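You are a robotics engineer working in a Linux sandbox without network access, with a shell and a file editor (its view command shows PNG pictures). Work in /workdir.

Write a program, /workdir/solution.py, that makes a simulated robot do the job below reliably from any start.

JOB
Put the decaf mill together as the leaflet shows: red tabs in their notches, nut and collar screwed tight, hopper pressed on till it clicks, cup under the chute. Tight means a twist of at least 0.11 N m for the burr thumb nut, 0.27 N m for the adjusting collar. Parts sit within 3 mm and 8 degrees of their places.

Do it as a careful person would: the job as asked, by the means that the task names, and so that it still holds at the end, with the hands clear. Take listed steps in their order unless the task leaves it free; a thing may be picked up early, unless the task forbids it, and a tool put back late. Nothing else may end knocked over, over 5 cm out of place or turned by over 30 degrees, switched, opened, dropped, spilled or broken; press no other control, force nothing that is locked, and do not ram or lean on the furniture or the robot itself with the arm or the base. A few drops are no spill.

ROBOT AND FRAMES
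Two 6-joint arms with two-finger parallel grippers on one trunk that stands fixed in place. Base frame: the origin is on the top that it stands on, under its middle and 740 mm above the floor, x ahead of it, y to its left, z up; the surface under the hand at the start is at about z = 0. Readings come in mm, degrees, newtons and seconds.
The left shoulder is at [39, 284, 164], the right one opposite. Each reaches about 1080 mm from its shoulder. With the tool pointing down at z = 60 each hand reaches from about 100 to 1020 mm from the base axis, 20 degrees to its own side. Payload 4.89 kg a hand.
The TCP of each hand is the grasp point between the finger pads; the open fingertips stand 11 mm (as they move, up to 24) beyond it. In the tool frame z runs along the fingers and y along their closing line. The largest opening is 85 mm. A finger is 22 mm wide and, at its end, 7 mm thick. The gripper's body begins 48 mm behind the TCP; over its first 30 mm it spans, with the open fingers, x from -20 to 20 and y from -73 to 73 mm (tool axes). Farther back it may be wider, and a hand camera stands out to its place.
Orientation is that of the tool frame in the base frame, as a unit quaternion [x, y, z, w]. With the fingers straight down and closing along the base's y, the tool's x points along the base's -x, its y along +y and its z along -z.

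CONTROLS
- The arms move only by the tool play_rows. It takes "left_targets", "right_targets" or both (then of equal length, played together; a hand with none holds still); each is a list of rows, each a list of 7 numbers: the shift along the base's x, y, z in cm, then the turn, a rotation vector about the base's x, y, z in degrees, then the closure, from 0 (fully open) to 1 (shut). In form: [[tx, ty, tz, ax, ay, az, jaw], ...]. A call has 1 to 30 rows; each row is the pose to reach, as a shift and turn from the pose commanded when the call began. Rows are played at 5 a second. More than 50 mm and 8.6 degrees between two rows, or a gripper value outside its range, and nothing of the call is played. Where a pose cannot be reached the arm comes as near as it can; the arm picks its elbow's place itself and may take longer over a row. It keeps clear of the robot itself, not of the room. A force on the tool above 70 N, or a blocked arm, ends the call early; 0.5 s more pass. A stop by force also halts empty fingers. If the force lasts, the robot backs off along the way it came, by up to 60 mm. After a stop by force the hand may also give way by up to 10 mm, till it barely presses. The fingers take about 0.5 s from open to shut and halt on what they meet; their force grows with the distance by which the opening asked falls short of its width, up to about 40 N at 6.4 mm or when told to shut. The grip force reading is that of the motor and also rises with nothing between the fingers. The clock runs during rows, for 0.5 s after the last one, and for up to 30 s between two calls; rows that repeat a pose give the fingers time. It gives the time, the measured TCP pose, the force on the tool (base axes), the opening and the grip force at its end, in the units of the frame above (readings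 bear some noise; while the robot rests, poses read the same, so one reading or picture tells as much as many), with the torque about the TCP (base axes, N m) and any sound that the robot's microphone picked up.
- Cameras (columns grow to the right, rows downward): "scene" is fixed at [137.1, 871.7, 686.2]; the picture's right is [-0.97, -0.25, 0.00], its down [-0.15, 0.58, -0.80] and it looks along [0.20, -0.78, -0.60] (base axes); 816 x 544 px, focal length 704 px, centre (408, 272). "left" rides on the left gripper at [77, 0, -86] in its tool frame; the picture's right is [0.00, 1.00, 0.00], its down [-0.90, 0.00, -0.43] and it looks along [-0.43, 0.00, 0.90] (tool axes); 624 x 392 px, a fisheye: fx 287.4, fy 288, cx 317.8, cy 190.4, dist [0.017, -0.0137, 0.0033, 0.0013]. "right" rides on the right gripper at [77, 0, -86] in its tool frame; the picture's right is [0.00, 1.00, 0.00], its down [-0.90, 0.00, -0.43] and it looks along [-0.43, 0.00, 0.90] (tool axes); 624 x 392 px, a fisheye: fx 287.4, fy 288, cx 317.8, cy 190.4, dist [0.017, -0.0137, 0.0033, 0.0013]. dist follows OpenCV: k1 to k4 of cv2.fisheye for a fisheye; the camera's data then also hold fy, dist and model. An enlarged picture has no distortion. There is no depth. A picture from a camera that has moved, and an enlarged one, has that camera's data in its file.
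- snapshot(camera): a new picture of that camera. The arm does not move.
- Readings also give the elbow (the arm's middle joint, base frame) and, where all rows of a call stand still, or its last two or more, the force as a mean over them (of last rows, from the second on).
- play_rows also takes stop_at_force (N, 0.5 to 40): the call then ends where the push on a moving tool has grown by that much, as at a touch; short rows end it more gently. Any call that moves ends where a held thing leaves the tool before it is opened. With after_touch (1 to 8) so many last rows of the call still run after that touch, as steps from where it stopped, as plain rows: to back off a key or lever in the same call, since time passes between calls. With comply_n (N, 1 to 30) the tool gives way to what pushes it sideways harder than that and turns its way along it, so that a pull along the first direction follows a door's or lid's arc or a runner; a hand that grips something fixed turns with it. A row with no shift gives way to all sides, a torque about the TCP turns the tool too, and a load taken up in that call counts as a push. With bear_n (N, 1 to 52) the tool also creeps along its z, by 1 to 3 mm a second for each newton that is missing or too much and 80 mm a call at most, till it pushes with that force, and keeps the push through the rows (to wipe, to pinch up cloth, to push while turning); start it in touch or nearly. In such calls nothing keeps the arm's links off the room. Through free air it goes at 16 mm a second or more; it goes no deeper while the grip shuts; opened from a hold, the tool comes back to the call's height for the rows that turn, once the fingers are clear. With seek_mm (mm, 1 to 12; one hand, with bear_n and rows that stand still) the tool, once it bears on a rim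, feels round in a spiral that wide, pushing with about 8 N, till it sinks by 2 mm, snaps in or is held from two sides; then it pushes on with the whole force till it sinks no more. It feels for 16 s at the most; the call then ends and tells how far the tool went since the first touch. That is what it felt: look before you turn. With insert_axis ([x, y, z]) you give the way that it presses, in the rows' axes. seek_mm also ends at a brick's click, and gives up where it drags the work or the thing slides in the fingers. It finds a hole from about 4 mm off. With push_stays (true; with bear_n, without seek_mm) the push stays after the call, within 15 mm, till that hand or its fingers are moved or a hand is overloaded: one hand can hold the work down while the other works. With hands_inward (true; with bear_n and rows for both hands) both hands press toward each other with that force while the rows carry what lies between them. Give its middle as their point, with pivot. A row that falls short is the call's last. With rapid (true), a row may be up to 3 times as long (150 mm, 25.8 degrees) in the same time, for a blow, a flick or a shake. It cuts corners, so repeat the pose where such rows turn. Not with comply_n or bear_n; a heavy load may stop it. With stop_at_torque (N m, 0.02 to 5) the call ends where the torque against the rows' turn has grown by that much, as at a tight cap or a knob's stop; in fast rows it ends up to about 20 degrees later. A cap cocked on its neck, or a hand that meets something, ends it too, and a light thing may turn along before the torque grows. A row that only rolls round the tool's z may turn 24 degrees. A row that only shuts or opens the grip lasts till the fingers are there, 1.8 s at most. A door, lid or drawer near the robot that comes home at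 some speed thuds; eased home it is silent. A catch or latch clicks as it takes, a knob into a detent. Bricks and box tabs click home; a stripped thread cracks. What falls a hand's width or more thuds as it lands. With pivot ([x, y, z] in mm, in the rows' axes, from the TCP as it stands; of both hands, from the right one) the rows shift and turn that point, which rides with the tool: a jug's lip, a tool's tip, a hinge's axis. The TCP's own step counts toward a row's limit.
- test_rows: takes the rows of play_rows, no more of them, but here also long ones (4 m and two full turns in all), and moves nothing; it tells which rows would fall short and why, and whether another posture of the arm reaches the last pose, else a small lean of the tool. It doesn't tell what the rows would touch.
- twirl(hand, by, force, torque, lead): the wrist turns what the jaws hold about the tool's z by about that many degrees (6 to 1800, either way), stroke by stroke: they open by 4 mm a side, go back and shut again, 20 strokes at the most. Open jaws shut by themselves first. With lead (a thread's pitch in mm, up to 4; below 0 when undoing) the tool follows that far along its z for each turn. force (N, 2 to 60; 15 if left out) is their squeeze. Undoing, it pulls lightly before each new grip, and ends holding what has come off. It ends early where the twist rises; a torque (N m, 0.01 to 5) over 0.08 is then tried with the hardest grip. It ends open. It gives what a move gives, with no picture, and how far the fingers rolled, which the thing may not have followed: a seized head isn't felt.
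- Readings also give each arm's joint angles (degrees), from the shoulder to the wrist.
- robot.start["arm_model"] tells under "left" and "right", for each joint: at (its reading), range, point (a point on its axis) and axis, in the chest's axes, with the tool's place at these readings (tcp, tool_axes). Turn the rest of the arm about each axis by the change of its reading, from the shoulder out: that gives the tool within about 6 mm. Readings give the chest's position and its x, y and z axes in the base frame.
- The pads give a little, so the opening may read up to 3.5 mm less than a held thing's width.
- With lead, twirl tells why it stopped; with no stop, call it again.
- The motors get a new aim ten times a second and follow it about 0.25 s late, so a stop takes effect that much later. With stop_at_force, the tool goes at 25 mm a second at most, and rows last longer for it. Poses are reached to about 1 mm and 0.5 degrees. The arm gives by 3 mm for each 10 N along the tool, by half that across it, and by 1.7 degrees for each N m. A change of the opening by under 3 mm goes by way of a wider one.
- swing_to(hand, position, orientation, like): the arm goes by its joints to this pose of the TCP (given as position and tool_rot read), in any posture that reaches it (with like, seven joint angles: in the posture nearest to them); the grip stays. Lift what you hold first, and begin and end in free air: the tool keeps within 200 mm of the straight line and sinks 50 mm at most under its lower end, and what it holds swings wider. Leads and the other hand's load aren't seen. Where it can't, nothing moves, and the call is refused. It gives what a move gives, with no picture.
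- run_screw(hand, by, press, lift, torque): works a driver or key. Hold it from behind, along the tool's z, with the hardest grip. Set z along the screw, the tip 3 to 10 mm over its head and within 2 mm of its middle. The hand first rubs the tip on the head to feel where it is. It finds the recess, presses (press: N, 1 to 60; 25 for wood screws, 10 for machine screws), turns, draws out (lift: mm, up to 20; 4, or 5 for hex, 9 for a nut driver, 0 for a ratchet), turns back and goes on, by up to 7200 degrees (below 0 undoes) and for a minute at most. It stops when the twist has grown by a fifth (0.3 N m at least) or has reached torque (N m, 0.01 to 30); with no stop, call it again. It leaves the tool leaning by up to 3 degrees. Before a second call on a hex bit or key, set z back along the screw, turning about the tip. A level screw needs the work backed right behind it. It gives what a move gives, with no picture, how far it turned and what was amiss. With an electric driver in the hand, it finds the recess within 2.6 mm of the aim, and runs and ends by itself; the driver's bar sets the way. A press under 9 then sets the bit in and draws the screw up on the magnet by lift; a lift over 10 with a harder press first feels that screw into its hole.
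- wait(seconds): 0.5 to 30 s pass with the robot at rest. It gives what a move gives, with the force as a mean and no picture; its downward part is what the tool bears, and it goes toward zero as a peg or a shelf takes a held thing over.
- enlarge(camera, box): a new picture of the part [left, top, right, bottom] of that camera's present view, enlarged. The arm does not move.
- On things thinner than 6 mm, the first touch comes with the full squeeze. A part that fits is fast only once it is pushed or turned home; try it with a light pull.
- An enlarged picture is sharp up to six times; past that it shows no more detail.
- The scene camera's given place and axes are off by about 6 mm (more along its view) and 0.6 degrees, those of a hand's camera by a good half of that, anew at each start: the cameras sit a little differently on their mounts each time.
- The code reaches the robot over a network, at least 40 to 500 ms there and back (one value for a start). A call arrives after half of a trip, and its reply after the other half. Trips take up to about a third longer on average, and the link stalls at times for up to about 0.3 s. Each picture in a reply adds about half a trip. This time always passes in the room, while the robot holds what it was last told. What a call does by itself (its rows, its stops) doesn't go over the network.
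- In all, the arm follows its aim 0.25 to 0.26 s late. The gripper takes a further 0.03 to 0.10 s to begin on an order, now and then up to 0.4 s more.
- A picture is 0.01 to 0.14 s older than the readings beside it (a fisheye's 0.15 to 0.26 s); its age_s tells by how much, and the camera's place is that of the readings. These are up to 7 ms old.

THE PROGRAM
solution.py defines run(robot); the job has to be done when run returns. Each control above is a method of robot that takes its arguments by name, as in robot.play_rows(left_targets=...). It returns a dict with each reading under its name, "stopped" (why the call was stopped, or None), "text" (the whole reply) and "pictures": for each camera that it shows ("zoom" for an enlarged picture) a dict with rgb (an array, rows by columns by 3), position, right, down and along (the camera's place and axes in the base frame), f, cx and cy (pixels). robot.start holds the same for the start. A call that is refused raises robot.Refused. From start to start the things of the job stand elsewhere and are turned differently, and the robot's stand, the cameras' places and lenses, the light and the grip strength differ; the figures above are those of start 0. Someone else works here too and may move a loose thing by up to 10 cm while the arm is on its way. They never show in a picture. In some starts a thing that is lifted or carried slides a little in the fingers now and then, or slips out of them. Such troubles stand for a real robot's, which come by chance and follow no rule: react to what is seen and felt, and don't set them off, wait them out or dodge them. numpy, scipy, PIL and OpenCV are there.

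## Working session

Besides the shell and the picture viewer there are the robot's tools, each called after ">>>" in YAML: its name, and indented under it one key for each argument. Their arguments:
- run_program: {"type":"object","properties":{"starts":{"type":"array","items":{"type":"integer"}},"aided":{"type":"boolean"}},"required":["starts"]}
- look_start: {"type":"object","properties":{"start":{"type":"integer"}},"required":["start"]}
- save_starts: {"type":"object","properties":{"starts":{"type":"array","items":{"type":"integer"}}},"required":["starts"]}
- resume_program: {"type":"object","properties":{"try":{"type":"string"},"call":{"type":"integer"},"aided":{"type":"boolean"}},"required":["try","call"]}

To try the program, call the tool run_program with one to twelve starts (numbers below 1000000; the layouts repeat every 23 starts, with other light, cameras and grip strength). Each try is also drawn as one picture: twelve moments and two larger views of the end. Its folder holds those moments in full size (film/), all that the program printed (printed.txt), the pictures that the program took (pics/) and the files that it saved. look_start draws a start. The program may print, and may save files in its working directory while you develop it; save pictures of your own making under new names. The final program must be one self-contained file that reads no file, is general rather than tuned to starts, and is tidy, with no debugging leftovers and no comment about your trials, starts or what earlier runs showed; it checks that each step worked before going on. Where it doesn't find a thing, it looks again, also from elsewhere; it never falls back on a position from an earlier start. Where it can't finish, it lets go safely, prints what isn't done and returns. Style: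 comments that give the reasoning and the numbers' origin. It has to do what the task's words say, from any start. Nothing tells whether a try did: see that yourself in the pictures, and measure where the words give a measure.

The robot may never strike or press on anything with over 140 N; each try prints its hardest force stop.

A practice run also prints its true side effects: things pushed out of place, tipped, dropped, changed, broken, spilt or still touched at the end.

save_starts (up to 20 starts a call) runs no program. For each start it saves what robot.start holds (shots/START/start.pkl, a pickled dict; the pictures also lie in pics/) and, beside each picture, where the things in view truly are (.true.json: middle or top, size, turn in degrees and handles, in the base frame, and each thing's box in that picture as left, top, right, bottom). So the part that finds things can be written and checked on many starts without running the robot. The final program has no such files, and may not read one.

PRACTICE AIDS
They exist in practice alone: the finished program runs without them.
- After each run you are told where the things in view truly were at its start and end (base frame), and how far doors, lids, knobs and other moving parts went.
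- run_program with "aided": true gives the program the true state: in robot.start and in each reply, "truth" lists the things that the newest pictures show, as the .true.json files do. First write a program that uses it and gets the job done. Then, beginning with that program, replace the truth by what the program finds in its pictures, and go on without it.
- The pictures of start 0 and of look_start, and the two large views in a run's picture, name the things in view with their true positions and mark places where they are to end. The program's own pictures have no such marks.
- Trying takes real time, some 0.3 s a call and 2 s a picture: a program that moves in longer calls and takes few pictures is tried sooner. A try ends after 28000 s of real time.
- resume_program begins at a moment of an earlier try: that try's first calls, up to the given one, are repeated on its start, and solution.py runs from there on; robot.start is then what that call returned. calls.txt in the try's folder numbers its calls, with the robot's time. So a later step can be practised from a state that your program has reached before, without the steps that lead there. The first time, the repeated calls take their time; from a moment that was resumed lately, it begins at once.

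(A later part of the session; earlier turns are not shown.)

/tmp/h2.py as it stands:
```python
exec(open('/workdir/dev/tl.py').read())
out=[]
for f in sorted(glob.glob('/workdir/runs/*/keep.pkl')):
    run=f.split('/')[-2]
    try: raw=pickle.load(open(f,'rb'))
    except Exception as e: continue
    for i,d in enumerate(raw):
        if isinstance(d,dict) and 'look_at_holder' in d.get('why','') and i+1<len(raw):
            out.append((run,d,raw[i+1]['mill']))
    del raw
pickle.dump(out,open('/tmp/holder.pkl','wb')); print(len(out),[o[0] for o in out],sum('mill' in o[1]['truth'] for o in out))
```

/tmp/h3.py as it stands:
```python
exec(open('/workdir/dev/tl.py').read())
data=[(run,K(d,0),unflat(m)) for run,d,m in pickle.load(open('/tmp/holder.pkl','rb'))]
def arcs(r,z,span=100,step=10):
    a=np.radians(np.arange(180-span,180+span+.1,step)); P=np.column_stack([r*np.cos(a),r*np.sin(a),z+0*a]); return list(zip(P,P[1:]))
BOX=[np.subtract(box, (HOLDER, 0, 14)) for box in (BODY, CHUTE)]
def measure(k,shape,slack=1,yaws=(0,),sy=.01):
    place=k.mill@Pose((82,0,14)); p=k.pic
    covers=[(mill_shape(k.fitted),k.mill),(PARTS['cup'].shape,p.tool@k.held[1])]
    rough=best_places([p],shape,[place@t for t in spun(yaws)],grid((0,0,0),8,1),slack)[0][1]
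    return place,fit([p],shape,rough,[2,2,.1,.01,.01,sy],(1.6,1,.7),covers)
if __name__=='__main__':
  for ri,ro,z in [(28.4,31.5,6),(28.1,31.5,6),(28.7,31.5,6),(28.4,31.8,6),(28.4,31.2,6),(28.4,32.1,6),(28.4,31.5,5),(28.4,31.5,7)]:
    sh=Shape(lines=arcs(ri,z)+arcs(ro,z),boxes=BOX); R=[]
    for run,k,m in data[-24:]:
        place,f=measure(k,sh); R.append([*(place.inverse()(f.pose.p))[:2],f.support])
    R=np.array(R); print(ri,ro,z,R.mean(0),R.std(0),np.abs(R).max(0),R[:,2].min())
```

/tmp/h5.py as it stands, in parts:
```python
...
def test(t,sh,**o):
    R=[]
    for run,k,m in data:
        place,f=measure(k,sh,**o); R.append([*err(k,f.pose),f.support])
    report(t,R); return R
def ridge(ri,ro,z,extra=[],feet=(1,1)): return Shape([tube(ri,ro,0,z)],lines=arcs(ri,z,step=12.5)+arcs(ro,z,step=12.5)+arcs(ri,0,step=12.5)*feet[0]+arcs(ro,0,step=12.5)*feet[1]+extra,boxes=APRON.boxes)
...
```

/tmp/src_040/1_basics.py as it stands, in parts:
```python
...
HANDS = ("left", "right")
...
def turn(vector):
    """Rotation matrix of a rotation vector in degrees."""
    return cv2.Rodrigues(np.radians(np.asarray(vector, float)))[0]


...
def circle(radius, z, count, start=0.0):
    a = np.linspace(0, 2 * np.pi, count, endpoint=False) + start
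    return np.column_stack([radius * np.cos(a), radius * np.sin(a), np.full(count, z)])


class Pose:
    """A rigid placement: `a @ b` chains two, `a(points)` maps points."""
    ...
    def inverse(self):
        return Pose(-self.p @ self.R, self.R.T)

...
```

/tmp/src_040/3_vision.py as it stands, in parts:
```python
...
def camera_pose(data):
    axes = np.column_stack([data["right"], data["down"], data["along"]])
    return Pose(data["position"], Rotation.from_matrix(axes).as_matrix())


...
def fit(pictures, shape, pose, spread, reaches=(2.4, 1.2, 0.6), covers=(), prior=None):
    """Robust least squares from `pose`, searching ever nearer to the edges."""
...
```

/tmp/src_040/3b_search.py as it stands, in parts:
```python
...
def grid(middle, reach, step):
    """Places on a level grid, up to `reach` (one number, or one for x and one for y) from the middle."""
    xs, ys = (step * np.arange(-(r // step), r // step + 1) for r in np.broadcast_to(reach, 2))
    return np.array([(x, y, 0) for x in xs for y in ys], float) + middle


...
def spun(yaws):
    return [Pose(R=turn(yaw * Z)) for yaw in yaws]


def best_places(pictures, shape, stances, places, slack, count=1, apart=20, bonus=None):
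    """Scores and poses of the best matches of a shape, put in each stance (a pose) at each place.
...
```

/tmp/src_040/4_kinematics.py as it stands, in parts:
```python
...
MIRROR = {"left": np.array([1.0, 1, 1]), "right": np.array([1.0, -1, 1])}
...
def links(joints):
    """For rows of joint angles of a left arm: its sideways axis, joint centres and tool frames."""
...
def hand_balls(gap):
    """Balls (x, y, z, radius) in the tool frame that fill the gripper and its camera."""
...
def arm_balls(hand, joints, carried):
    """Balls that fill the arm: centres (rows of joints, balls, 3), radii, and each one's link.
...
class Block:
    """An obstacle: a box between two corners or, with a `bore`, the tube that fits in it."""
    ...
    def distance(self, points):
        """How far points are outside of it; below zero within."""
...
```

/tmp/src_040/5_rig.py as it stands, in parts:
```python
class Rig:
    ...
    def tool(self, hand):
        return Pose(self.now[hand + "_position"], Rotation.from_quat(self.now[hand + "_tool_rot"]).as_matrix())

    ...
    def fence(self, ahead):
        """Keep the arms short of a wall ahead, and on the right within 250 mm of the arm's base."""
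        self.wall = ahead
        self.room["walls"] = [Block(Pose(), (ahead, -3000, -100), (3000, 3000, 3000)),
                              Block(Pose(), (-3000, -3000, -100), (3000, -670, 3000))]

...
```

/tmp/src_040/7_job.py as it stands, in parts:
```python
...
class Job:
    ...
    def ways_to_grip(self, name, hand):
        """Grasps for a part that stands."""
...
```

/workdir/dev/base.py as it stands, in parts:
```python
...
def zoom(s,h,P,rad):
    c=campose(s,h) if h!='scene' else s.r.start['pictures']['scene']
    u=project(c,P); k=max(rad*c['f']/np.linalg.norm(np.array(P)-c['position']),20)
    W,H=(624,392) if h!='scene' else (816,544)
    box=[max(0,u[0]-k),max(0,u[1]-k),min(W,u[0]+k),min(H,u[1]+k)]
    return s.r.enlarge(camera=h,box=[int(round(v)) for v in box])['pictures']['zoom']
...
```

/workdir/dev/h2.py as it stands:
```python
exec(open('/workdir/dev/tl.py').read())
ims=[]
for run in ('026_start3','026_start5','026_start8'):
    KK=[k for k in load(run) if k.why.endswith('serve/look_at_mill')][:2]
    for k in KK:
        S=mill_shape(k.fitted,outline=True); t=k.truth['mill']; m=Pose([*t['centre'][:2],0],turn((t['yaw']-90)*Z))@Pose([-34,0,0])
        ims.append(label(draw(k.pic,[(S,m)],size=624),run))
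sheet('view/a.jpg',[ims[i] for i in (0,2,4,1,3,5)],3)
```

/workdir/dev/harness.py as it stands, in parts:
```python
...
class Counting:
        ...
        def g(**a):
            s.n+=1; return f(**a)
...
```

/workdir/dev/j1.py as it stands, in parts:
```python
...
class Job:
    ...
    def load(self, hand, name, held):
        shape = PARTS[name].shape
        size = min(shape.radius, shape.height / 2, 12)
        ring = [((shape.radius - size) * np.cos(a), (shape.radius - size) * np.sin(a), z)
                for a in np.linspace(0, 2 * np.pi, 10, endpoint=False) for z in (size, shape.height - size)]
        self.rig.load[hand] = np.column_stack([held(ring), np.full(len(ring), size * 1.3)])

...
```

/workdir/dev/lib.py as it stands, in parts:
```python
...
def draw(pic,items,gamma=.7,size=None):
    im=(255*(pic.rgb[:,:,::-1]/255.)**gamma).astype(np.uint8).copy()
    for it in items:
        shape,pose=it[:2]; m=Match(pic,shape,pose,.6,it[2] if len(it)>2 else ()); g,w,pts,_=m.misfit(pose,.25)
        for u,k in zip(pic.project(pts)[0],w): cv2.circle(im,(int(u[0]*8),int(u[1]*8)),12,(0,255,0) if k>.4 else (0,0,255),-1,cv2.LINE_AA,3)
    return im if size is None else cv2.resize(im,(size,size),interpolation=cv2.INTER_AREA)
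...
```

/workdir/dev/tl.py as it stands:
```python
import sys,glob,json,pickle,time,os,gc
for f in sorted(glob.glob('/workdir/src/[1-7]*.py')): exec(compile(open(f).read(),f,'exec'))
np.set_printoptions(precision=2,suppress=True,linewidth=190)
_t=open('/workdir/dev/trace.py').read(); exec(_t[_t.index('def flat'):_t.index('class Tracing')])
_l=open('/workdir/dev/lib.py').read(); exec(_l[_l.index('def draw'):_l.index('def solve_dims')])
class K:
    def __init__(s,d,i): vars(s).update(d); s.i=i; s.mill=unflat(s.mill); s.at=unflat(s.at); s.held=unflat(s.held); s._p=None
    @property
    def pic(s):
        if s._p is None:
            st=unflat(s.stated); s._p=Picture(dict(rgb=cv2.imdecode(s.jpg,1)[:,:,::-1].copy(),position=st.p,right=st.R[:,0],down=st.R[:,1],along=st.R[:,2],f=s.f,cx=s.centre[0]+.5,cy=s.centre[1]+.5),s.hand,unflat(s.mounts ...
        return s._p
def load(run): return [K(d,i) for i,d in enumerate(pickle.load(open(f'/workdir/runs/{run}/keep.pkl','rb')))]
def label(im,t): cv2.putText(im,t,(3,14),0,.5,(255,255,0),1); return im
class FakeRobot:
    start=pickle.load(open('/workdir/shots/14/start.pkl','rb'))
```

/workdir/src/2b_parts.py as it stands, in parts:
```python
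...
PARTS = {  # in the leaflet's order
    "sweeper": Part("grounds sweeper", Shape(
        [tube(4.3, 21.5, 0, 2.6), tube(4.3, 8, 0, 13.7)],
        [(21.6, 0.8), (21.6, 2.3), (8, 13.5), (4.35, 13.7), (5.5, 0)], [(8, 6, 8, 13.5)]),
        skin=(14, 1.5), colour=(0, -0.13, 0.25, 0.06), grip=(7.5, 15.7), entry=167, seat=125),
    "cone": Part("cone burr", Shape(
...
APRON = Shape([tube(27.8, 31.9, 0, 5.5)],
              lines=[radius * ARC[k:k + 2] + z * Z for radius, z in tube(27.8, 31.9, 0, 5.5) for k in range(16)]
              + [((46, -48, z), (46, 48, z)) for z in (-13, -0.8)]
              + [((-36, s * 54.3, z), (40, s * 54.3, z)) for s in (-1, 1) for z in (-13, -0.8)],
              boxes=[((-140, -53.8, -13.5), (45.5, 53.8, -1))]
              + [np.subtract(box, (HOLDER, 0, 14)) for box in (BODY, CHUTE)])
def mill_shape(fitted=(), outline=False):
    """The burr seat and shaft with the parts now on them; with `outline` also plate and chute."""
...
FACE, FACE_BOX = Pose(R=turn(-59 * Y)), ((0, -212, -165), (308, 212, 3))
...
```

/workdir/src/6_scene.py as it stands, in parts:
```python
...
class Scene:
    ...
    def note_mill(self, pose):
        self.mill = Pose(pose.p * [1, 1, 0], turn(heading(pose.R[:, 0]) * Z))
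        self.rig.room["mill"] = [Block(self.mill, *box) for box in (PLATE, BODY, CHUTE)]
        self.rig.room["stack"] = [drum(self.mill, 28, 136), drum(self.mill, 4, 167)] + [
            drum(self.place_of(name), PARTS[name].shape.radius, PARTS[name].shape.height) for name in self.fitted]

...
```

>>> run_program:
  starts: [2350,2365,2335,13]
  aided: true

```text
start 2350: the program ran to its end; ended at 187 s after 135 calls; force stops 0; side effects: none; picture: runs/042_start2350/film.png
truly, at the start (base frame, mm): decaf mill middle [531.0, -10.0, 84.0], turned 97.0 degrees; grounds sweeper middle [289.0, 61.0, 7.0], turned -2.0 degrees; cone burr middle [389.0, 290.0, 17.0], turned -31.0 degrees; ring burr middle [406.0, 143.0, 26.0], turned 94.0 degrees; hopper seal middle [477.0, -138.0, 10.0], turned -66.0 degrees; small hopper lid middle [293.0, -356.0, 14.0], turned -34.0 degrees; grounds cup middle [299.0, -41.0, 28.0], turned 15.0 degrees; burr thumb nut middle [227.0, -83.0, 7.0], turned 14.0 degrees; adjusting collar middle [265.0, 158.0, 17.0], turned -133.0 degrees; small hopper middle [427.0, -287.0, 44.0], turned -53.0 degrees; mill leaflet middle [594.0, 360.0, 133.0], turned -90.0 degrees; mill parts board middle [345.0, 226.0, 4.0], turned -91.0 degrees; mill fittings board middle [340.0, -204.0, 4.0], turned -89.0 degrees
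truly, at the end (base frame, mm): decaf mill middle [531.0, -10.0, 84.0], turned 97.0 degrees; grounds sweeper middle [289.0, 61.0, 7.0], turned -2.0 degrees; cone burr middle [389.0, 290.0, 17.0], turned -31.0 degrees; ring burr middle [406.0, 143.0, 26.0], turned 94.0 degrees; hopper seal middle [477.0, -138.0, 10.0], turned -66.0 degrees; small hopper lid middle [293.0, -356.0, 14.0], turned -34.0 degrees; grounds cup middle [581.0, -3.0, 42.0], turned -86.0 degrees; burr thumb nut middle [227.0, -83.0, 7.0], turned 14.0 degrees; adjusting collar middle [265.0, 158.0, 17.0], turned -133.0 degrees; small hopper middle [427.0, -287.0, 44.0], turned -53.0 degrees; mill leaflet middle [597.0, 359.0, 133.0], turned -90.0 degrees; mill parts board middle [345.0, 226.0, 4.0], turned -91.0 degrees; mill fittings board middle [340.0, -204.0, 4.0], turned -89.0 degrees
True cup off [2.5 0.9] z 42.0 tilt 0 age 0

start 2365: the program ran to its end; ended at 203 s after 111 calls; force stops 0; side effects: none; picture: runs/042_start2365/film.png
truly, at the start (base frame, mm): decaf mill middle [300.0, 48.0, 84.0], turned 93.0 degrees; grounds sweeper middle [197.0, 306.0, 15.0], turned 92.0 degrees; cone burr middle [136.0, 288.0, 17.0], turned 162.0 degrees; ring burr middle [342.0, 283.0, 26.0], turned 51.0 degrees; hopper seal middle [263.0, -167.0, 13.0], turned 86.0 degrees; small hopper lid middle [125.0, -22.0, 18.0], turned 104.0 degrees; grounds cup middle [122.0, -206.0, 36.0], turned 118.0 degrees; adjusting collar middle [84.0, 104.0, 9.0], turned -54.0 degrees; small hopper middle [338.0, -329.0, 36.0], turned -172.0 degrees; green t-shirt middle [153.0, 683.0, 44.0]; mill leaflet middle [507.0, 375.0, 133.0], turned -93.0 degrees; mill fittings board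 middle [240.0, -150.0, 4.0], turned -90.0 degrees
truly, at the end (base frame, mm): decaf mill middle [300.0, 48.0, 84.0], turned 93.0 degrees; grounds sweeper middle [197.0, 306.0, 15.0], turned 92.0 degrees; cone burr middle [136.0, 288.0, 17.0], turned 162.0 degrees; ring burr middle [342.0, 283.0, 26.0], turned 51.0 degrees; hopper seal middle [263.0, -167.0, 13.0], turned 86.0 degrees; small hopper lid middle [125.0, -22.0, 18.0], turned 104.0 degrees; grounds cup middle [349.0, 51.0, 42.0], turned 21.0 degrees; burr thumb nut middle [23.0, 288.0, 7.0], turned 130.0 degrees; adjusting collar middle [84.0, 104.0, 9.0], turned -54.0 degrees; small hopper middle [338.0, -329.0, 36.0], turned -172.0 degrees; mill leaflet middle [507.0, 375.0, 133.0], turned -93.0 degrees; mill parts board middle [240.0, 270.0, 4.0], turned -90.0 degrees; mill fittings board middle [240.0, -150.0, 4.0], turned -90.0 degrees
True cup off [1.1 0.4] z 42.0 tilt 0 age 0

start 2335: the program crashed; ended at 132 s after 87 calls; force stops 0; side effects: none; picture: runs/042_start2335/film.png
truly, at the start (base frame, mm): decaf mill middle [274.0, -3.0, 84.0], turned 97.0 degrees; grounds sweeper middle [149.0, 299.0, 15.0], turned 141.0 degrees; cone burr middle [252.0, 199.0, 17.0], turned -77.0 degrees; ring burr middle [12.0, 208.0, 18.0], turned 78.0 degrees; hopper seal middle [138.0, -125.0, 13.0], turned -87.0 degrees; small hopper lid middle [121.0, -255.0, 20.0], turned 42.0 degrees; grounds cup middle [292.0, -171.0, 36.0], turned -109.0 degrees; burr thumb nut middle [102.0, 53.0, 7.0], turned 66.0 degrees; adjusting collar middle [247.0, 315.0, 17.0], turned -75.0 degrees; small hopper middle [328.0, -314.0, 41.0], turned 155.0 degrees; mill leaflet middle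 [518.0, 268.0, 133.0], turned -90.0 degrees; mill parts board middle [240.0, 220.0, 4.0], turned -90.0 degrees; mill fittings board middle [250.0, -197.0, 4.0], turned -87.0 degrees
truly, at the end (base frame, mm): decaf mill middle [274.0, -3.0, 84.0], turned 97.0 degrees; grounds sweeper middle [149.0, 299.0, 15.0], turned 141.0 degrees; cone burr middle [252.0, 199.0, 17.0], turned -77.0 degrees; ring burr middle [12.0, 208.0, 18.0], turned 78.0 degrees; hopper seal middle [138.0, -125.0, 13.0], turned -87.0 degrees; small hopper lid middle [121.0, -255.0, 20.0], turned 42.0 degrees; grounds cup middle [317.0, -75.0, 33.0], turned -46.0 degrees; burr thumb nut middle [102.0, 53.0, 7.0], turned 66.0 degrees; adjusting collar middle [247.0, 315.0, 17.0], turned -75.0 degrees; small hopper middle [328.0, -314.0, 41.0], turned 155.0 degrees; mill fittings board middle [250.0, -197.0, 4.0], turned -87.0 degrees; mill parts board middle [240.0, 220.0, 4.0], turned -90.0 degrees; mill leaflet middle [518.0, 268.0, 133.0], turned -90.0 degrees
grounds cup: it slipped out of the fingers
Traceback (most recent call last):
  File "solution.py", line 2268, in run
    try: job.run()
         ~~~~~~~^^
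  File "solution.py", line 2280, in run_cup
    ok=self.persist('cup')
  File "solution.py", line 2242, in <lambda>
    Job.persist=lambda j,n:n in j.scene.fitted or _persist(j,n)
                                                  ~~~~~~~~^^^^^
  File "solution.py", line 1672, in persist
    if self.mount(name):
       ~~~~~~~~~~^^^^^^
  File "solution.py", line 2256, in mount
    pickle.dump(flat(dict(job={k:v for k,v in vars(self).items() if k not in('rig','scene')},scene={k:v for k,v in {**vars(self.scene),'first_look':[]}.items() if k!='rig'},
    ~~~~~~~~~~~^^^^^^^^^^^^^^^^^^^^^^^^^^^^^^^^^^^^^^^^^^^^^^^^^^^^^^^^^^^^^^^^^^^^^^^^^^^^^^^^^^^^^^^^^^^^^^^^^^^^^^^^^^^^^^^^^^^^^^^^^^^^^^^^^^^^^^^^^^^^^^^^^^^^^^^^^^^^^^
AttributeError: Can't get local object 'run_cup.<locals>.seek'

start 13: the program ran to its end; ended at 194 s after 131 calls; force stops 0; side effects: none; picture: runs/042_start13/film.png
truly, at the start (base frame, mm): decaf mill middle [460.0, -66.0, 84.0], turned 88.0 degrees; grounds sweeper middle [138.0, -189.0, 7.0], turned 80.0 degrees; cone burr middle [424.0, 251.0, 17.0], turned -40.0 degrees; ring burr middle [333.0, 323.0, 18.0], turned -97.0 degrees; hopper seal middle [166.0, 0.0, 5.0], turned 55.0 degrees; small hopper lid middle [356.0, -255.0, 22.0], turned -101.0 degrees; grounds cup middle [177.0, -98.0, 28.0], turned 175.0 degrees; burr thumb nut middle [383.0, 32.0, 7.0], turned -2.0 degrees; adjusting collar middle [291.0, 114.0, 17.0], turned -28.0 degrees; small hopper middle [551.0, -316.0, 36.0], turned 144.0 degrees; mill leaflet middle [614.0, 218.0, 133.0], turned -91.0 degrees; mill parts board middle [331.0, 172.0, 4.0], turned -88.0 degrees; mill fittings board middle [333.0, -259.0, 4.0], turned -92.0 degrees
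truly, at the end (base frame, mm): decaf mill middle [460.0, -66.0, 84.0], turned 88.0 degrees; grounds sweeper middle [138.0, -189.0, 7.0], turned 80.0 degrees; cone burr middle [424.0, 251.0, 17.0], turned -40.0 degrees; ring burr middle [333.0, 323.0, 18.0], turned -97.0 degrees; hopper seal middle [166.0, 0.0, 5.0], turned 55.0 degrees; small hopper lid middle [356.0, -255.0, 22.0], turned -101.0 degrees; grounds cup middle [507.0, -68.0, 42.0], turned -52.0 degrees; burr thumb nut middle [383.0, 32.0, 7.0], turned -2.0 degrees; adjusting collar middle [291.0, 114.0, 17.0], turned -28.0 degrees; small hopper middle [551.0, -316.0, 36.0], turned 144.0 degrees; mill fittings board middle [333.0, -259.0, 4.0], turned -92.0 degrees; mill leaflet middle [614.0, 218.0, 133.0], turned -91.0 degrees; mill parts board middle [331.0, 172.0, 4.0], turned -88.0 degrees
True cup off [-1.  -0.4] z 42.0 tilt 0 age 0
```

```bash
cd /workdir; cp dev/solution_040.py solution.py; sed -n '/> serve/,$p' runs/042_start2350/log.txt | cut -c1-190; ls runs/042_start2350/pics | tail -24; for r in 2365 13; do grep -E "= mill|= foot|cup off|= True 0" runs/042_start$r/log.txt | tail -4| cut -c1-190; done; python3 - <<'P'
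import cv2,glob,json,numpy as np
fs=[f for f in sorted(glob.glob('runs/042_start2350/pics/*zoom.png')) if json.load(open(f[:-3]+'json'))['position'][1]>700]; print(fs)
ims=[cv2.imread(f) for f in fs[:2]]; cv2.imwrite('view/a.jpg',np.hstack(ims))
P
```

```text
  88  143.2 > serve
  88  143.2   > serve
  88  143.2     > look_at_holder left
  88  143.2       > make_way left
  89  149.3       . play_ l 24  p [601.    5.1 232.5] F [ 0.4 -0.2 -0.9] gap 53.6  
  89  149.3       leaflet [594.0, 360.0, 133.0] -90.0 joints [ 20.8  22.3  81.8 107.1  75.3 -78.6]
  91  150.7       . zoom l 27
  91  150.7       = mill [498.6  -9.6   0. ] head 4.6 err [1.5 3.1] dyaw -2.4 sup 0.30 [0.5s]
  91  150.7     > look_in_hand
  92  150.7       . zoom l 28
  92  150.7       = held [12.5  0.1 48.5] axis [-31.2   0.1 -95. ] | cup foot [600.8   4.8 182.6] tilt 3.3 err [-0.4  0.3  0.1] truetilt 3 age 0 sup 0.71 0.71 0.43 0.71 [0.2s]
  92  150.7     > make_way left
  93  153.7     . play_ l 8  p [580.5  46.2 169.8] F [-1.2  0.3 -0.8] gap 53.6  
  93  153.7     leaflet [594.0, 360.0, 133.0] -90.0 joints [  18.1   26.2   82.6   97.5   75.7 -128.9]
  93  153.7     > look_in_hand
  95  155.1       . zoom l 29
  95  155.1       = held [12.5  0.1 48.5] axis [-31.1   0.1 -95. ] | cup foot [577.9  44.1 119.8] tilt 0.1 err [-0.   0.1  0.3] truetilt 0 age 0 sup 0.77 0.77 0.76 0.55 [0.2s]
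  96  158.1     . play_ l 10 {'stop_at_force': 6} p [578.5  43.8 119.7] F [ 0.  -0.2 -0.5] gap 53.6  
  96  158.1     leaflet [594.0, 360.0, 133.0] -90.0 joints [  18.3   28.6   86.7  104.1   75.6 -128.6]
  97  161.1     . play_ l 10 {'stop_at_force': 6} p [578.1  46.1  71.9] F [ 0.5 -0.4 -0.6] gap 53.6  
  97  161.1     leaflet [594.0, 360.0, 133.0] -90.0 joints [  18.    31.3   90.4  110.8   75.4 -129. ]
  98  164.3     . play_ l 10 {'stop_at_force': 6} p [583.1  -2.   74.3] F [ 0.4 -0.5 -1. ] gap 53.6  
  98  164.3     leaflet [594.0, 360.0, 133.0] -90.0 joints [  21.9   35.    84.   108.6   75.1 -125. ]
  99  165.7     . play_ l 1  p [582.7  -1.1  72.9] F [ 1.2 -0.3 -0.8] gap 53.6  
  99  165.7     leaflet [594.0, 360.0, 133.0] -90.0 joints [  21.8   35.    84.3  108.8   75.  -125.1]
 100  168.7     . play_ l 9 {'stop_at_force': 3} p [584.3  -1.5  64.2] F [ 0.   0.4 -0.9] gap 53.6 STOP stopped in row 9 (left hand): the force on the tool changed by as much as was asked; t
 100  168.7     leaflet [596.0, 360.0, 134.0] -90.0 joints [  21.8   35.6   84.6  110.    75.  -125.1]
 100  168.7     = foot [83.4 -0.5 14.2] [1.1s]
 100  168.7   = cup off [3.5 0.7] z 42.0 tilt 0 age 0 [1.1s]
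 100  168.7 > let_go
 101  170.3   . play_ l 1  p [583.4  -0.7  64. ] F [ 0.1 -0.9  0. ] gap 61.7  the left forearm leant on something, up to 6 N
 101  170.3   leaflet [597.0, 359.0, 133.0] -90.0 joints [  21.8   35.5   84.8  110.1   75.  -125.2]
 102  172.3   . play_ l 4  p [589.2   2.2  87.8] F [ 0.  -0.4 -0.4] gap 61.7  
 102  172.3   leaflet [597.0, 359.0, 133.0] -90.0 joints [  21.3   34.4   82.8  106.9   75.  -125.6]
 103  173.8   . play_ l 3  p [588.7   2.8 131.2] F [0.5 0.4 0.5] gap 61.7  
 103  173.8   leaflet [597.0, 359.0, 133.0] -90.0 joints [  21.3   31.8   80.1  101.6   75.1 -125.6]
 103  173.8 > inspect left cup
 104  175.1   . play_ l 1  p [588.8   3.1 130.9] F [ 0.1  0.4 -0.1] gap 85.1  
 104  175.1   leaflet [597.0, 359.0, 133.0] -90.0 joints [  21.3   31.9   80.   101.4   75.1 -126. ]
 104  175.1   > make_way left
 105  177.0   . play_ l 5  p [601.6  30.2 173.9] F [ 0.1  0.2 -0.2] gap 85.1  
 105  177.0   leaflet [597.0, 359.0, 133.0] -90.0 joints [  19.7   25.3   84.7  108.    78.  -100.4]
 107  178.4   . zoom l 30
 107  178.4   = True 0.70:[ 0.6 -0.5 -0.4]/0.6 true cup foot [580.3  -3.   14. ] tilt 0.0 err [-0.7 -0.  -0.5] truetilt 0 age 0 [0.1s]
 107  178.4 > withdraw left
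 108  183.9   . play_ l 22  p [358.5 286.1 407. ] F [ 0.  -0.4  0.2] gap 85.1  
 108  183.9   leaflet [597.0, 359.0, 133.0] -90.0 joints [ -0.2 -25.1 100.3  75.1  89.8   0. ]
 108  183.9 > withdraw right
 109  186.4   . play_ r 8  p [ 361.1 -289.4  408.7] F [ 0.5 -0.9 -1.3] gap 85.1  
 109  186.4   leaflet [597.0, 359.0, 133.0] -90.0 joints [ -0.7 -24.8  99.9  74.9  89.9  -0.6]
 109  186.4 END
135_scene.json
135_scene.png
136_zoom.json
136_zoom.png
138_scene.json
138_scene.png
139_zoom.json
139_zoom.png
141_scene.json
141_scene.png
143_scene.json
143_scene.png
145_scene.json
145_scene.png
147_scene.json
147_scene.png
149_zoom.json
149_zoom.png
151_scene.json
151_scene.png
153_scene.json
153_scene.png
154_scene.json
154_scene.png
  91  158.6       = mill [266.4  46.7   0. ] head 3.5 err [0.3 0.8] dyaw 0.5 sup 0.59 [0.5s]
 101  182.6     = foot [81.6 -0.2 14.6] [1.0s]
 101  182.6   = cup off [1.1 0.4] z 42.0 tilt 0 age 0 [1.0s]
 108  190.9   = True 0.75:[-0.4  0.  -0.6]/0.6 true cup foot [348.2  51.7  14. ] tilt 0.0 err [-0.8  0.7 -0.5] truetilt 0 age 0 [0.1s]
  88  151.2       = mill [426.1 -65.9   0. ] head -1.6 err [ 0.1 -0.8] dyaw 0.4 sup 0.58 [0.6s]
  97  171.6     = foot [80.8 -0.  13.6] [1.3s]
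  97  171.6   = cup off [-1.  -0.4] z 42.0 tilt 0 age 0 [1.3s]
 104  181.8   = True 0.64:[-0.9 -0.2 -0.5]/0.2 true cup foot [508.1 -68.2  14. ] tilt 0.0 err [ 1.1 -0.2 -0.5] truetilt 0 age 0 [0.1s]
['runs/042_start2350/pics/127_zoom.png', 'runs/042_start2350/pics/130_zoom.png', 'runs/042_start2350/pics/133_zoom.png', 'runs/042_start2350/pics/136_zoom.png', 'runs/042_start2350/pics/139_zoom.png']
```

View /workdir/view/a.jpg

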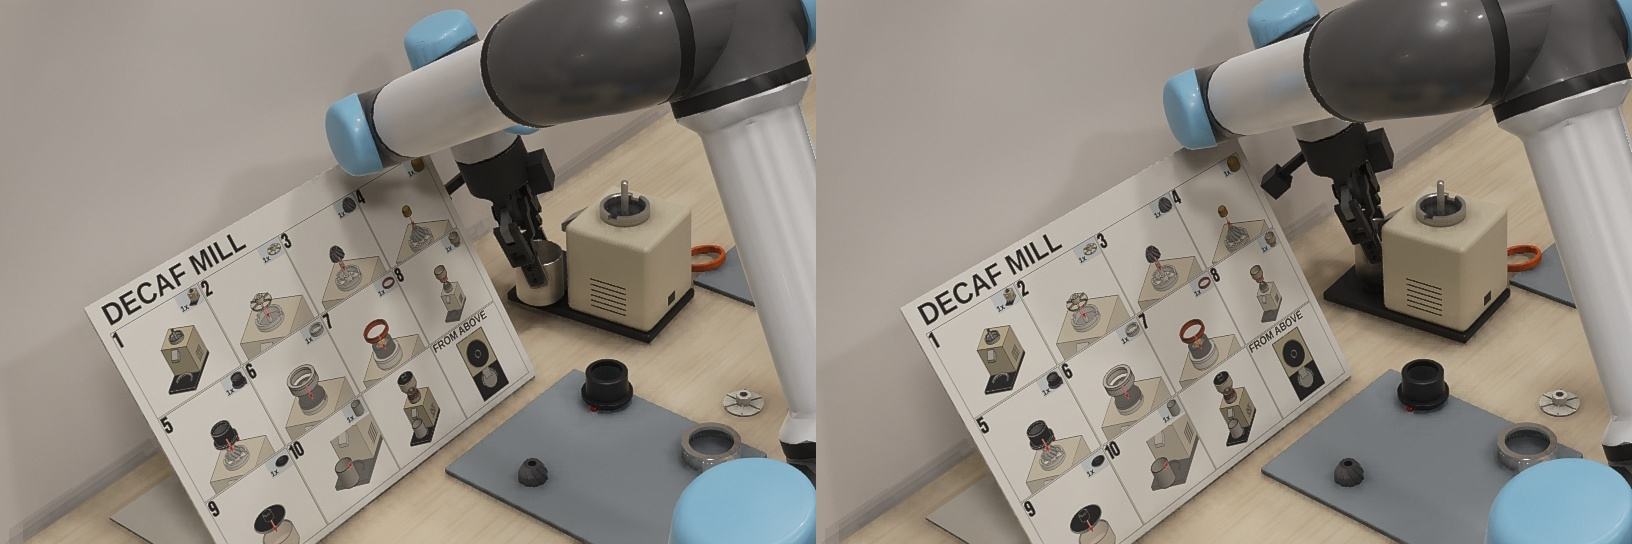

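```bash
cd /workdir; cat > /tmp/l2.py <<'P'
exec(open('/workdir/dev/tl.py').read())
ims=[]
for n,q in((127,[18,31.3,90.4,110.8,75.4,-129]),(139,[21.8,35.5,84.8,110.1,75,-125.2])):
    f=f'/workdir/runs/042_start2350/pics/{n}_zoom'; d=json.load(open(f+'.json')); im=cv2.imread(f+'.png'); E=camera_pose(d)
    c,r,l=arm_balls('left',np.array(q),hand_balls(54)); P=E.inverse()(c[0])
    for p,rr,ll in zip(P,r,l):
        if rr>12: cv2.circle(im,(int(d['cx']+d['f']*p[0]/p[2]),int(d['cy']+d['f']*p[1]/p[2])),int(d['f']*rr/p[2]),[(0,0,255),(0,255,255),(0,255,0),(255,0,255),(255,255,0)][ll],1)
    L=Pose((497.5,360,0))@FACE; P=E.inverse()(L([(0,-210,0),(308,-210,0),(308,210,0),(0,210,0)]))
    cv2.polylines(im,[(np.array([d['cx'],d['cy']])+d['f']*P[:,:2]/P[:,2:]).astype(np.int32)],True,(0,0,255)); ims.append(im)
ks=load('042_start2350'); k=ks[27]
row=[cv2.resize(draw(k.pic,[(APRON,m@Pose((82,0,14)))],.5),(816,816)) for m in(ks[28].mill,k.mill)]
cv2.imwrite('/workdir/view/a.jpg',np.vstack([np.hstack(ims),np.hstack(row)]))
P
python3 /tmp/l2.py; python3 /tmp/h2.py
```

```text
38 ['028_start11', '028_start13', '028_start2', '028_start2', '028_start2', '028_start7', '029_start54', '029_start55', '029_start56', '029_start58', '029_start61', '029_start62', '029_start63', '029_start64', '029_start65', '029_start67', '031_start100', '031_start102', '031_start104', '031_start107', '031_start109', '031_start111', '031_start114', '031_start93', '031_start93', '034_start13', '034_start9', '039_start14', '039_start9', '041_start13', '041_start2319', '041_start2325', '041_start2335', '041_start2350', '041_start2365', '042_start13', '042_start2350', '042_start2365'] 38
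```

View /workdir/view/a.jpg

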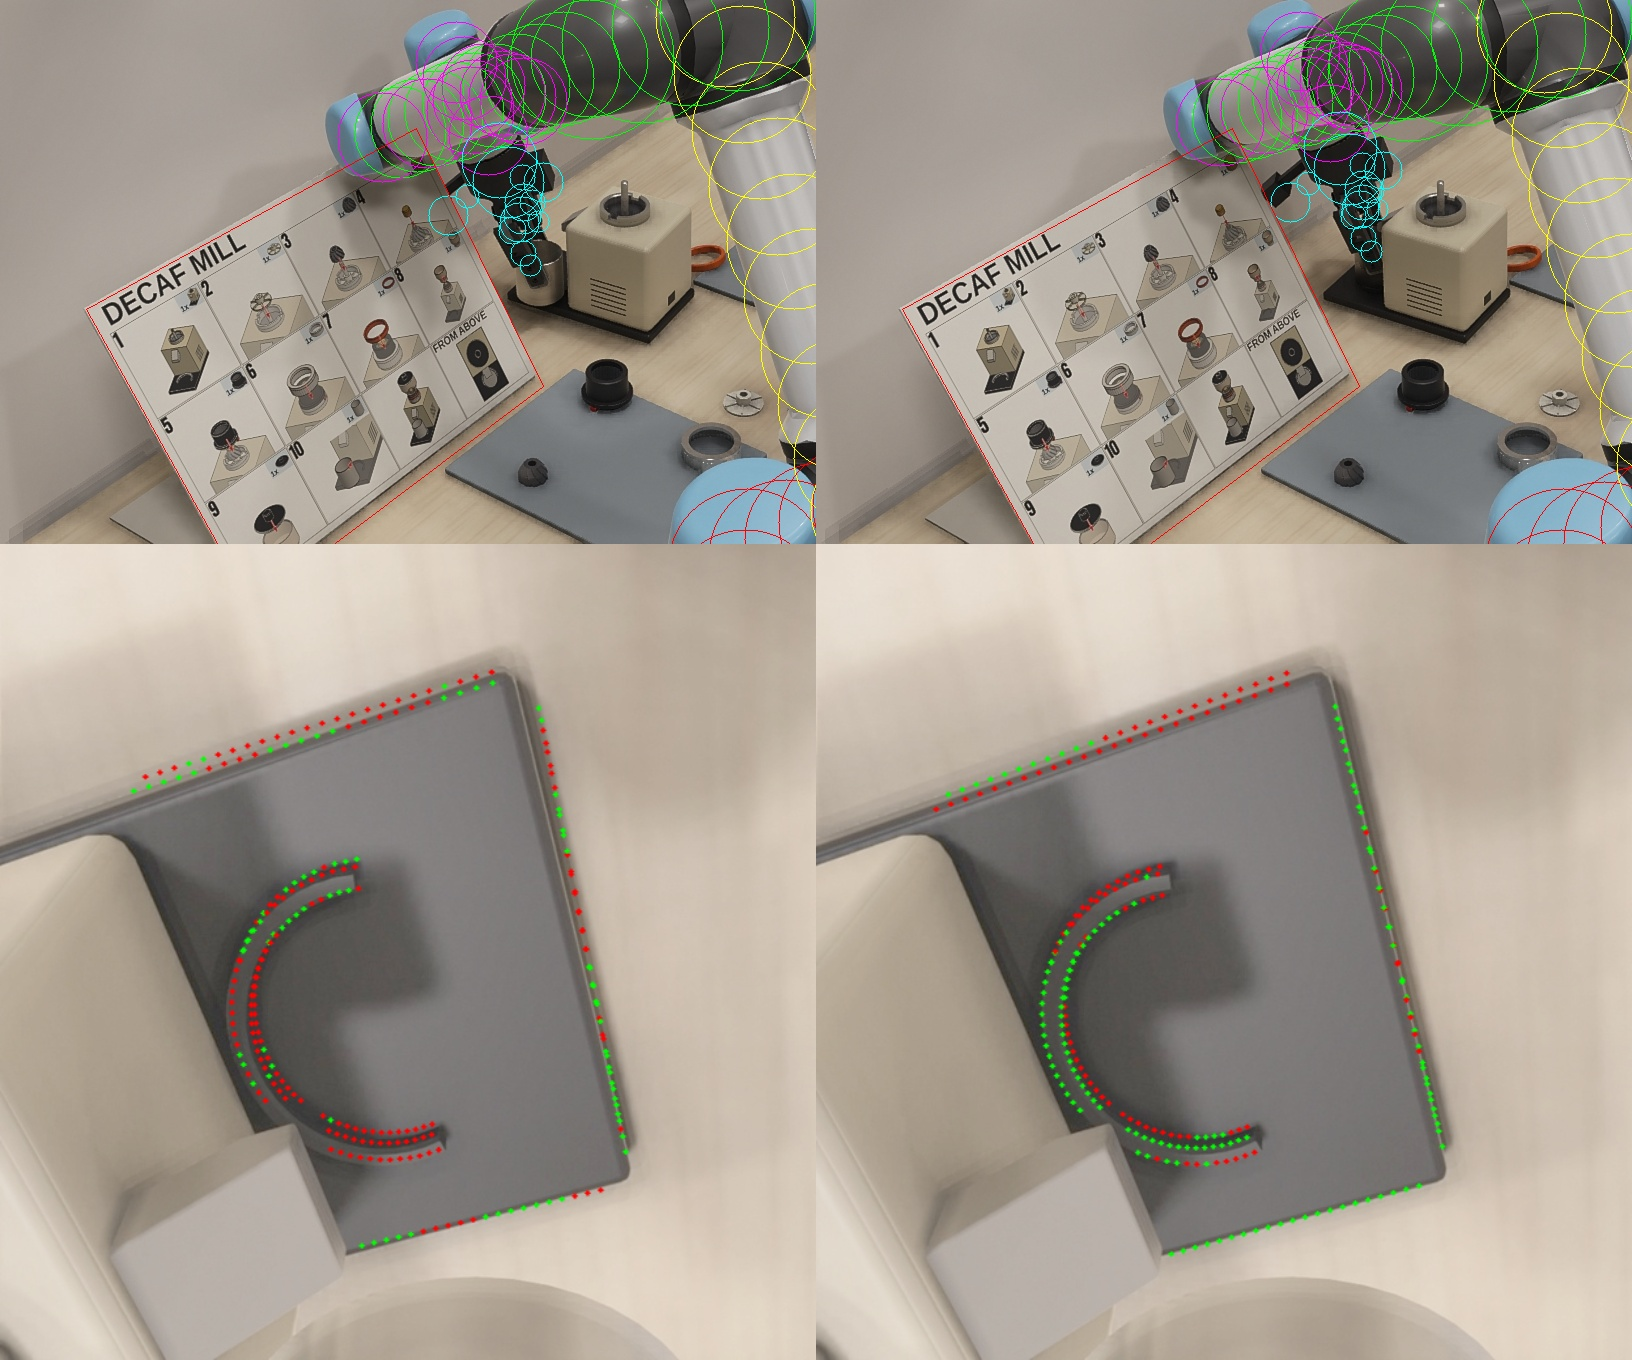

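```bash
cd /workdir; cat > /tmp/h8.py <<'P'
import sys; sys.argv.append('x'); exec(open('/tmp/h5.py').read())
rng=np.random.default_rng(0)
def measure(k,shape,n=5,slack=.7,step=1,jit=0,own=1):
    place=k.mill@Pose((82,0,14))@Pose(rng.normal(0,jit,3)*[1,1,0],turn(rng.normal(0,jit/2)*Z)); p=k.pic
    covers=[(mill_shape(k.fitted),k.mill),(PARTS['cup'].shape,p.tool@k.held[1])]
    rough=[place]*own+[q for _,q in best_places([p],shape,[place@t for t in spun(range(-4,5))],grid((0,0,0),8,step),slack,n,1.3)]
    return place,max((fit([p],shape,q,[2,2,.1,.01,.01,1],(1.2,.7),covers) for q in rough),key=lambda f:f.support)
def apron(zl,zt=-.8,w=54.3,x=46): return ridge(27.8,31.9,5.5,[((x,-48,z),(x,48,z)) for z in (zl,zt)]+[((-36,s*w,z),(40,s*w,z)) for s in(-1,1) for z in (zl,zt)])
t=time.time(); test('multi',APRON); print(time.time()-t)
test('multi jit',APRON,jit=2)
test('multi jit slack1',APRON,jit=2,slack=1)
for zl in(-11,-9,-7): test(f'zl {zl}',apron(zl),jit=1)
P
python3 /tmp/h8.py
```

```text
multi mean [-0.11  0.25  0.2   0.57] std [0.46 0.52 0.55 0.05] max [1.96 1.22 1.51 0.72] minsup 0.49
4.231497049331665
multi jit mean [-0.12  0.26  0.09  0.57] std [0.46 0.53 0.71 0.06] max [1.96 1.22 2.31 0.73] minsup 0.48
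multi jit slack1 mean [-0.11  0.29  0.15  0.57] std [0.45 0.55 0.51 0.06] max [1.96 1.27 1.29 0.73] minsup 0.41
zl -11 mean [-0.11  0.34  0.17  0.58] std [0.46 0.55 0.55 0.05] max [1.96 1.47 1.91 0.73] minsup 0.49
zl -9 mean [-0.08  0.28  0.21  0.56] std [0.47 0.68 0.78 0.06] max [1.95 1.84 2.96 0.72] minsup 0.44
zl -7 mean [-0.07  0.24  0.29  0.56] std [0.34 0.53 0.62 0.07] max [0.98 1.1  2.64 0.73] minsup 0.45
```

```bash
cd /workdir; ls shots | head -50 | tr '\n' ' '; ls shots/4/pics; cat > /tmp/l3.py <<'P'
exec(open('/workdir/dev/tl.py').read())
_ab=arm_balls
def bigger(hand,joints,carried):
    c,r,l=_ab(hand,joints,carried); side,_,wrist=links(joints)[:3]
    return np.concatenate([c,((wrist+20*side)*MIRROR[hand])[:,None]],axis=1),np.append(r,72),np.append(l,2)
L=Pose((497.5,360,0))
for q in ([21.8,35,84.3,108.8,75,-125.1],[21.8,35.6,84.6,110,75,-125.1]):
    for ab in(_ab,bigger):
        c,r,l=ab('left',np.array(q),hand_balls(54)); d=Block(L@FACE,*FACE_BOX).distance(c[0])-r; print(d.min(),c[0][d.argmin()])
for s in range(23):
    T={}
    for f in glob.glob(f'/workdir/shots/{s}/pics/*.true.json'):
        d=json.load(open(f))
        for t in (d if isinstance(d,list) else d.get('things',d)): T[t['name']]=t
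    if 'decaf mill' not in T: print(s,'none'); continue
    m,t=T['decaf mill'],T['mill leaflet']; job=Job(FakeRobot); sc,rig=job.scene,job.rig
    R=turn((t['yaw']+90)*Z); sc.leaflet=Pose(np.array(t['centre'])*[1,1,0]-R@(96.5,0,0),R); rig.room['leaflet']=[Block(sc.leaflet@FACE,*FACE_BOX)]; rig.fence(sc.leaflet.p[0]+200)
    R=turn((m['yaw']-90)*Z); sc.fitted=list(PARTS)[:-1]; sc.note_mill(Pose(m['centre']-R@(34,0,0),R)); out=[]
    for arm_balls in(_ab,bigger):
        out.append([np.array([g.merit for g in job.ways_to_grip('cup',h)[::24]]).round(0) for h in HANDS])
    print(s,m['centre'][:2],m['yaw'],*out[0],*(['\n            NEW',*out[1]] if not np.array_equal(*out) else []),flush=True)
P
time python3 /tmp/l3.py
```

```text
0 1 10 11 12 13 14 15 16 17 18 19 2 20 21 22 3 4 5 6 7 8 9 000_left.json
000_left.png
000_left.true.json
000_right.json
000_right.png
000_right.true.json
000_scene.json
000_scene.png
000_scene.true.json
27.100282146672455 [608.2  213.66 320.3 ]
-2.7574150257353836 [611.17 221.09 320.3 ]
20.827944642492866 [608.73 213.45 312.38]
-9.189727872355697 [611.7  220.87 312.38]
0 [324.0, 3.0] -92.0 [ 4.  2. -1. -6. -1. -1. -4.] [ 4.  2. -1. -6. -1. -1. -5.]
1 [269.0, -50.0] -93.0 [ 4.  1. -4. -9. -1. -2. -9.] [ 4.  2. -1. -6. -1. -1. -5.] 
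            NEW [  4.   1.  -4.  -9.  -1.  -2. -inf] [ 4.  2. -1. -6. -1. -1. -5.]
2 [345.0, -38.0] -92.0 [ 4.  2. -1. -6. -1. -1. -5.] [ 4.  2. -1. -6. -1. -1. -4.]
3 [308.0, -30.0] -88.0 [ 4.  2. -2. -7. -1. -2. -6.] [ 4.  2. -1. -6. -1. -1. -4.]
4 [531.0, -10.0] 97.0 [ -3. -inf -inf -inf -inf -inf -inf] [-inf -inf -inf -inf -inf -inf -inf] 
            NEW [-inf -inf -inf -inf -inf -inf -inf] [-inf -inf -inf -inf -inf -inf -inf]
5 [340.0, 10.0] -90.0 [ 4.  2. -1. -6. -1. -1. -4.] [ 4.  2. -1. -6. -1. -1. -5.]
6 [207.0, 10.0] -100.0 [  3.   0. -inf -inf  -3. -inf -inf] [  3.  -5. -inf -inf  -5. -inf -inf] 
            NEW [  3.   0. -inf -inf  -3. -inf -inf] [  2. -inf -inf -inf  -6. -inf -inf]
7 [340.0, 10.0] -90.0 [ 4.  2. -1. -6. -1. -1. -4.] [ 4.  2. -1. -6. -1. -1. -5.]
8 [240.0, 10.0] -90.0 [  1.   1.  -3. -inf  -1.  -3. -inf] [  1.   0.  -6. -13.  -1.  -4. -13.] 
            NEW [  1.   1.  -3. -inf  -1.  -3. -inf] [  1.  -2.  -6. -inf  -1.  -4. -inf]
9 [331.0, 19.0] -94.0 [ 4.  2. -1. -6. -1. -1. -4.] [ 4.  2. -1. -6. -1. -1. -5.]
10 [340.0, -22.0] -87.0 [ 4.  2. -1. -6. -1. -1. -5.] [ 4.  2. -1. -6. -1. -1. -4.]
11 [328.0, -43.0] -88.0 [ 4.  2. -1. -6. -1. -1. -5.] [ 4.  2. -1. -6. -1. -1. -4.]
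12 [274.0, -3.0] 97.0 [  4.   2.  -1. -11.  -1.  -1. -11.] [ 4.  2. -1. -6. -1. -1. -5.] 
            NEW [  4.   2.  -5. -11.  -1.  -2. -11.] [ 4.  2. -1. -7. -1. -1. -6.]
13 [460.0, -66.0] 88.0 [  4.   1. -inf -inf  -1. -inf -inf] [  4.   1.  -7. -inf  -1.  -7. -inf] 
            NEW [  4. -inf -inf -inf  -6. -inf -inf] [  4.   1.  -7. -inf  -1.  -7. -inf]
14 [350.0, 0.0] -102.0 [ 4.  2. -1. -6. -1. -1. -4.] [ 4.  2. -1. -6. -1. -1. -5.]
15 [289.0, 46.0] -90.0 [ 4.  2. -1. -6. -1. -1. -4.] [ 4.  2. -2. -8. -1. -2. -9.] 
            NEW [ 4.  2. -1. -6. -1. -1. -5.] [  4.   2.  -2.  -8.  -1.  -2. -11.]
16 [337.0, -44.0] -84.0 [ 4.  2. -1. -6. -1. -1. -9.] [ 4.  2. -1. -6. -1. -1. -4.] 
            NEW [  4.   2.  -1.  -7.  -1.  -1. -10.] [ 4.  2. -1. -6. -1. -1. -4.]
17 [286.0, 1.0] -100.0 [ 4.  2. -1. -6. -1. -1. -4.] [ 4.  2. -2. -6. -1. -2. -9.]
18 [331.0, 29.0] -81.0 [ 4.  2. -1. -6. -1. -1. -5.] [ 4.  2. -1. -6. -1. -1. -4.]
19 [300.0, 48.0] 93.0 [  4.   2.  -3. -inf  -1.  -2. -inf] [ 4.  2. -2. -9. -1. -2. -9.] 
            NEW [  4.   2. -inf -inf  -1.  -8. -inf] [ 4.  2. -2. -9. -1. -2. -9.]
20 [336.0, 5.0] -91.0 [ 4.  2. -1. -6. -1. -1. -4.] [ 4.  2. -1. -6. -1. -1. -5.]
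21 [340.0, 10.0] -90.0 [ 4.  2. -1. -6. -1. -1. -4.] [ 4.  2. -1. -6. -1. -1. -5.]
22 [345.0, 47.0] -89.0 [ 4.  2. -1. -6. -1. -1. -4.] [ 4.  2. -1. -6. -1. -1. -5.]
real	0m51.648s
user	0m50.387s
sys	0m1.404s
```

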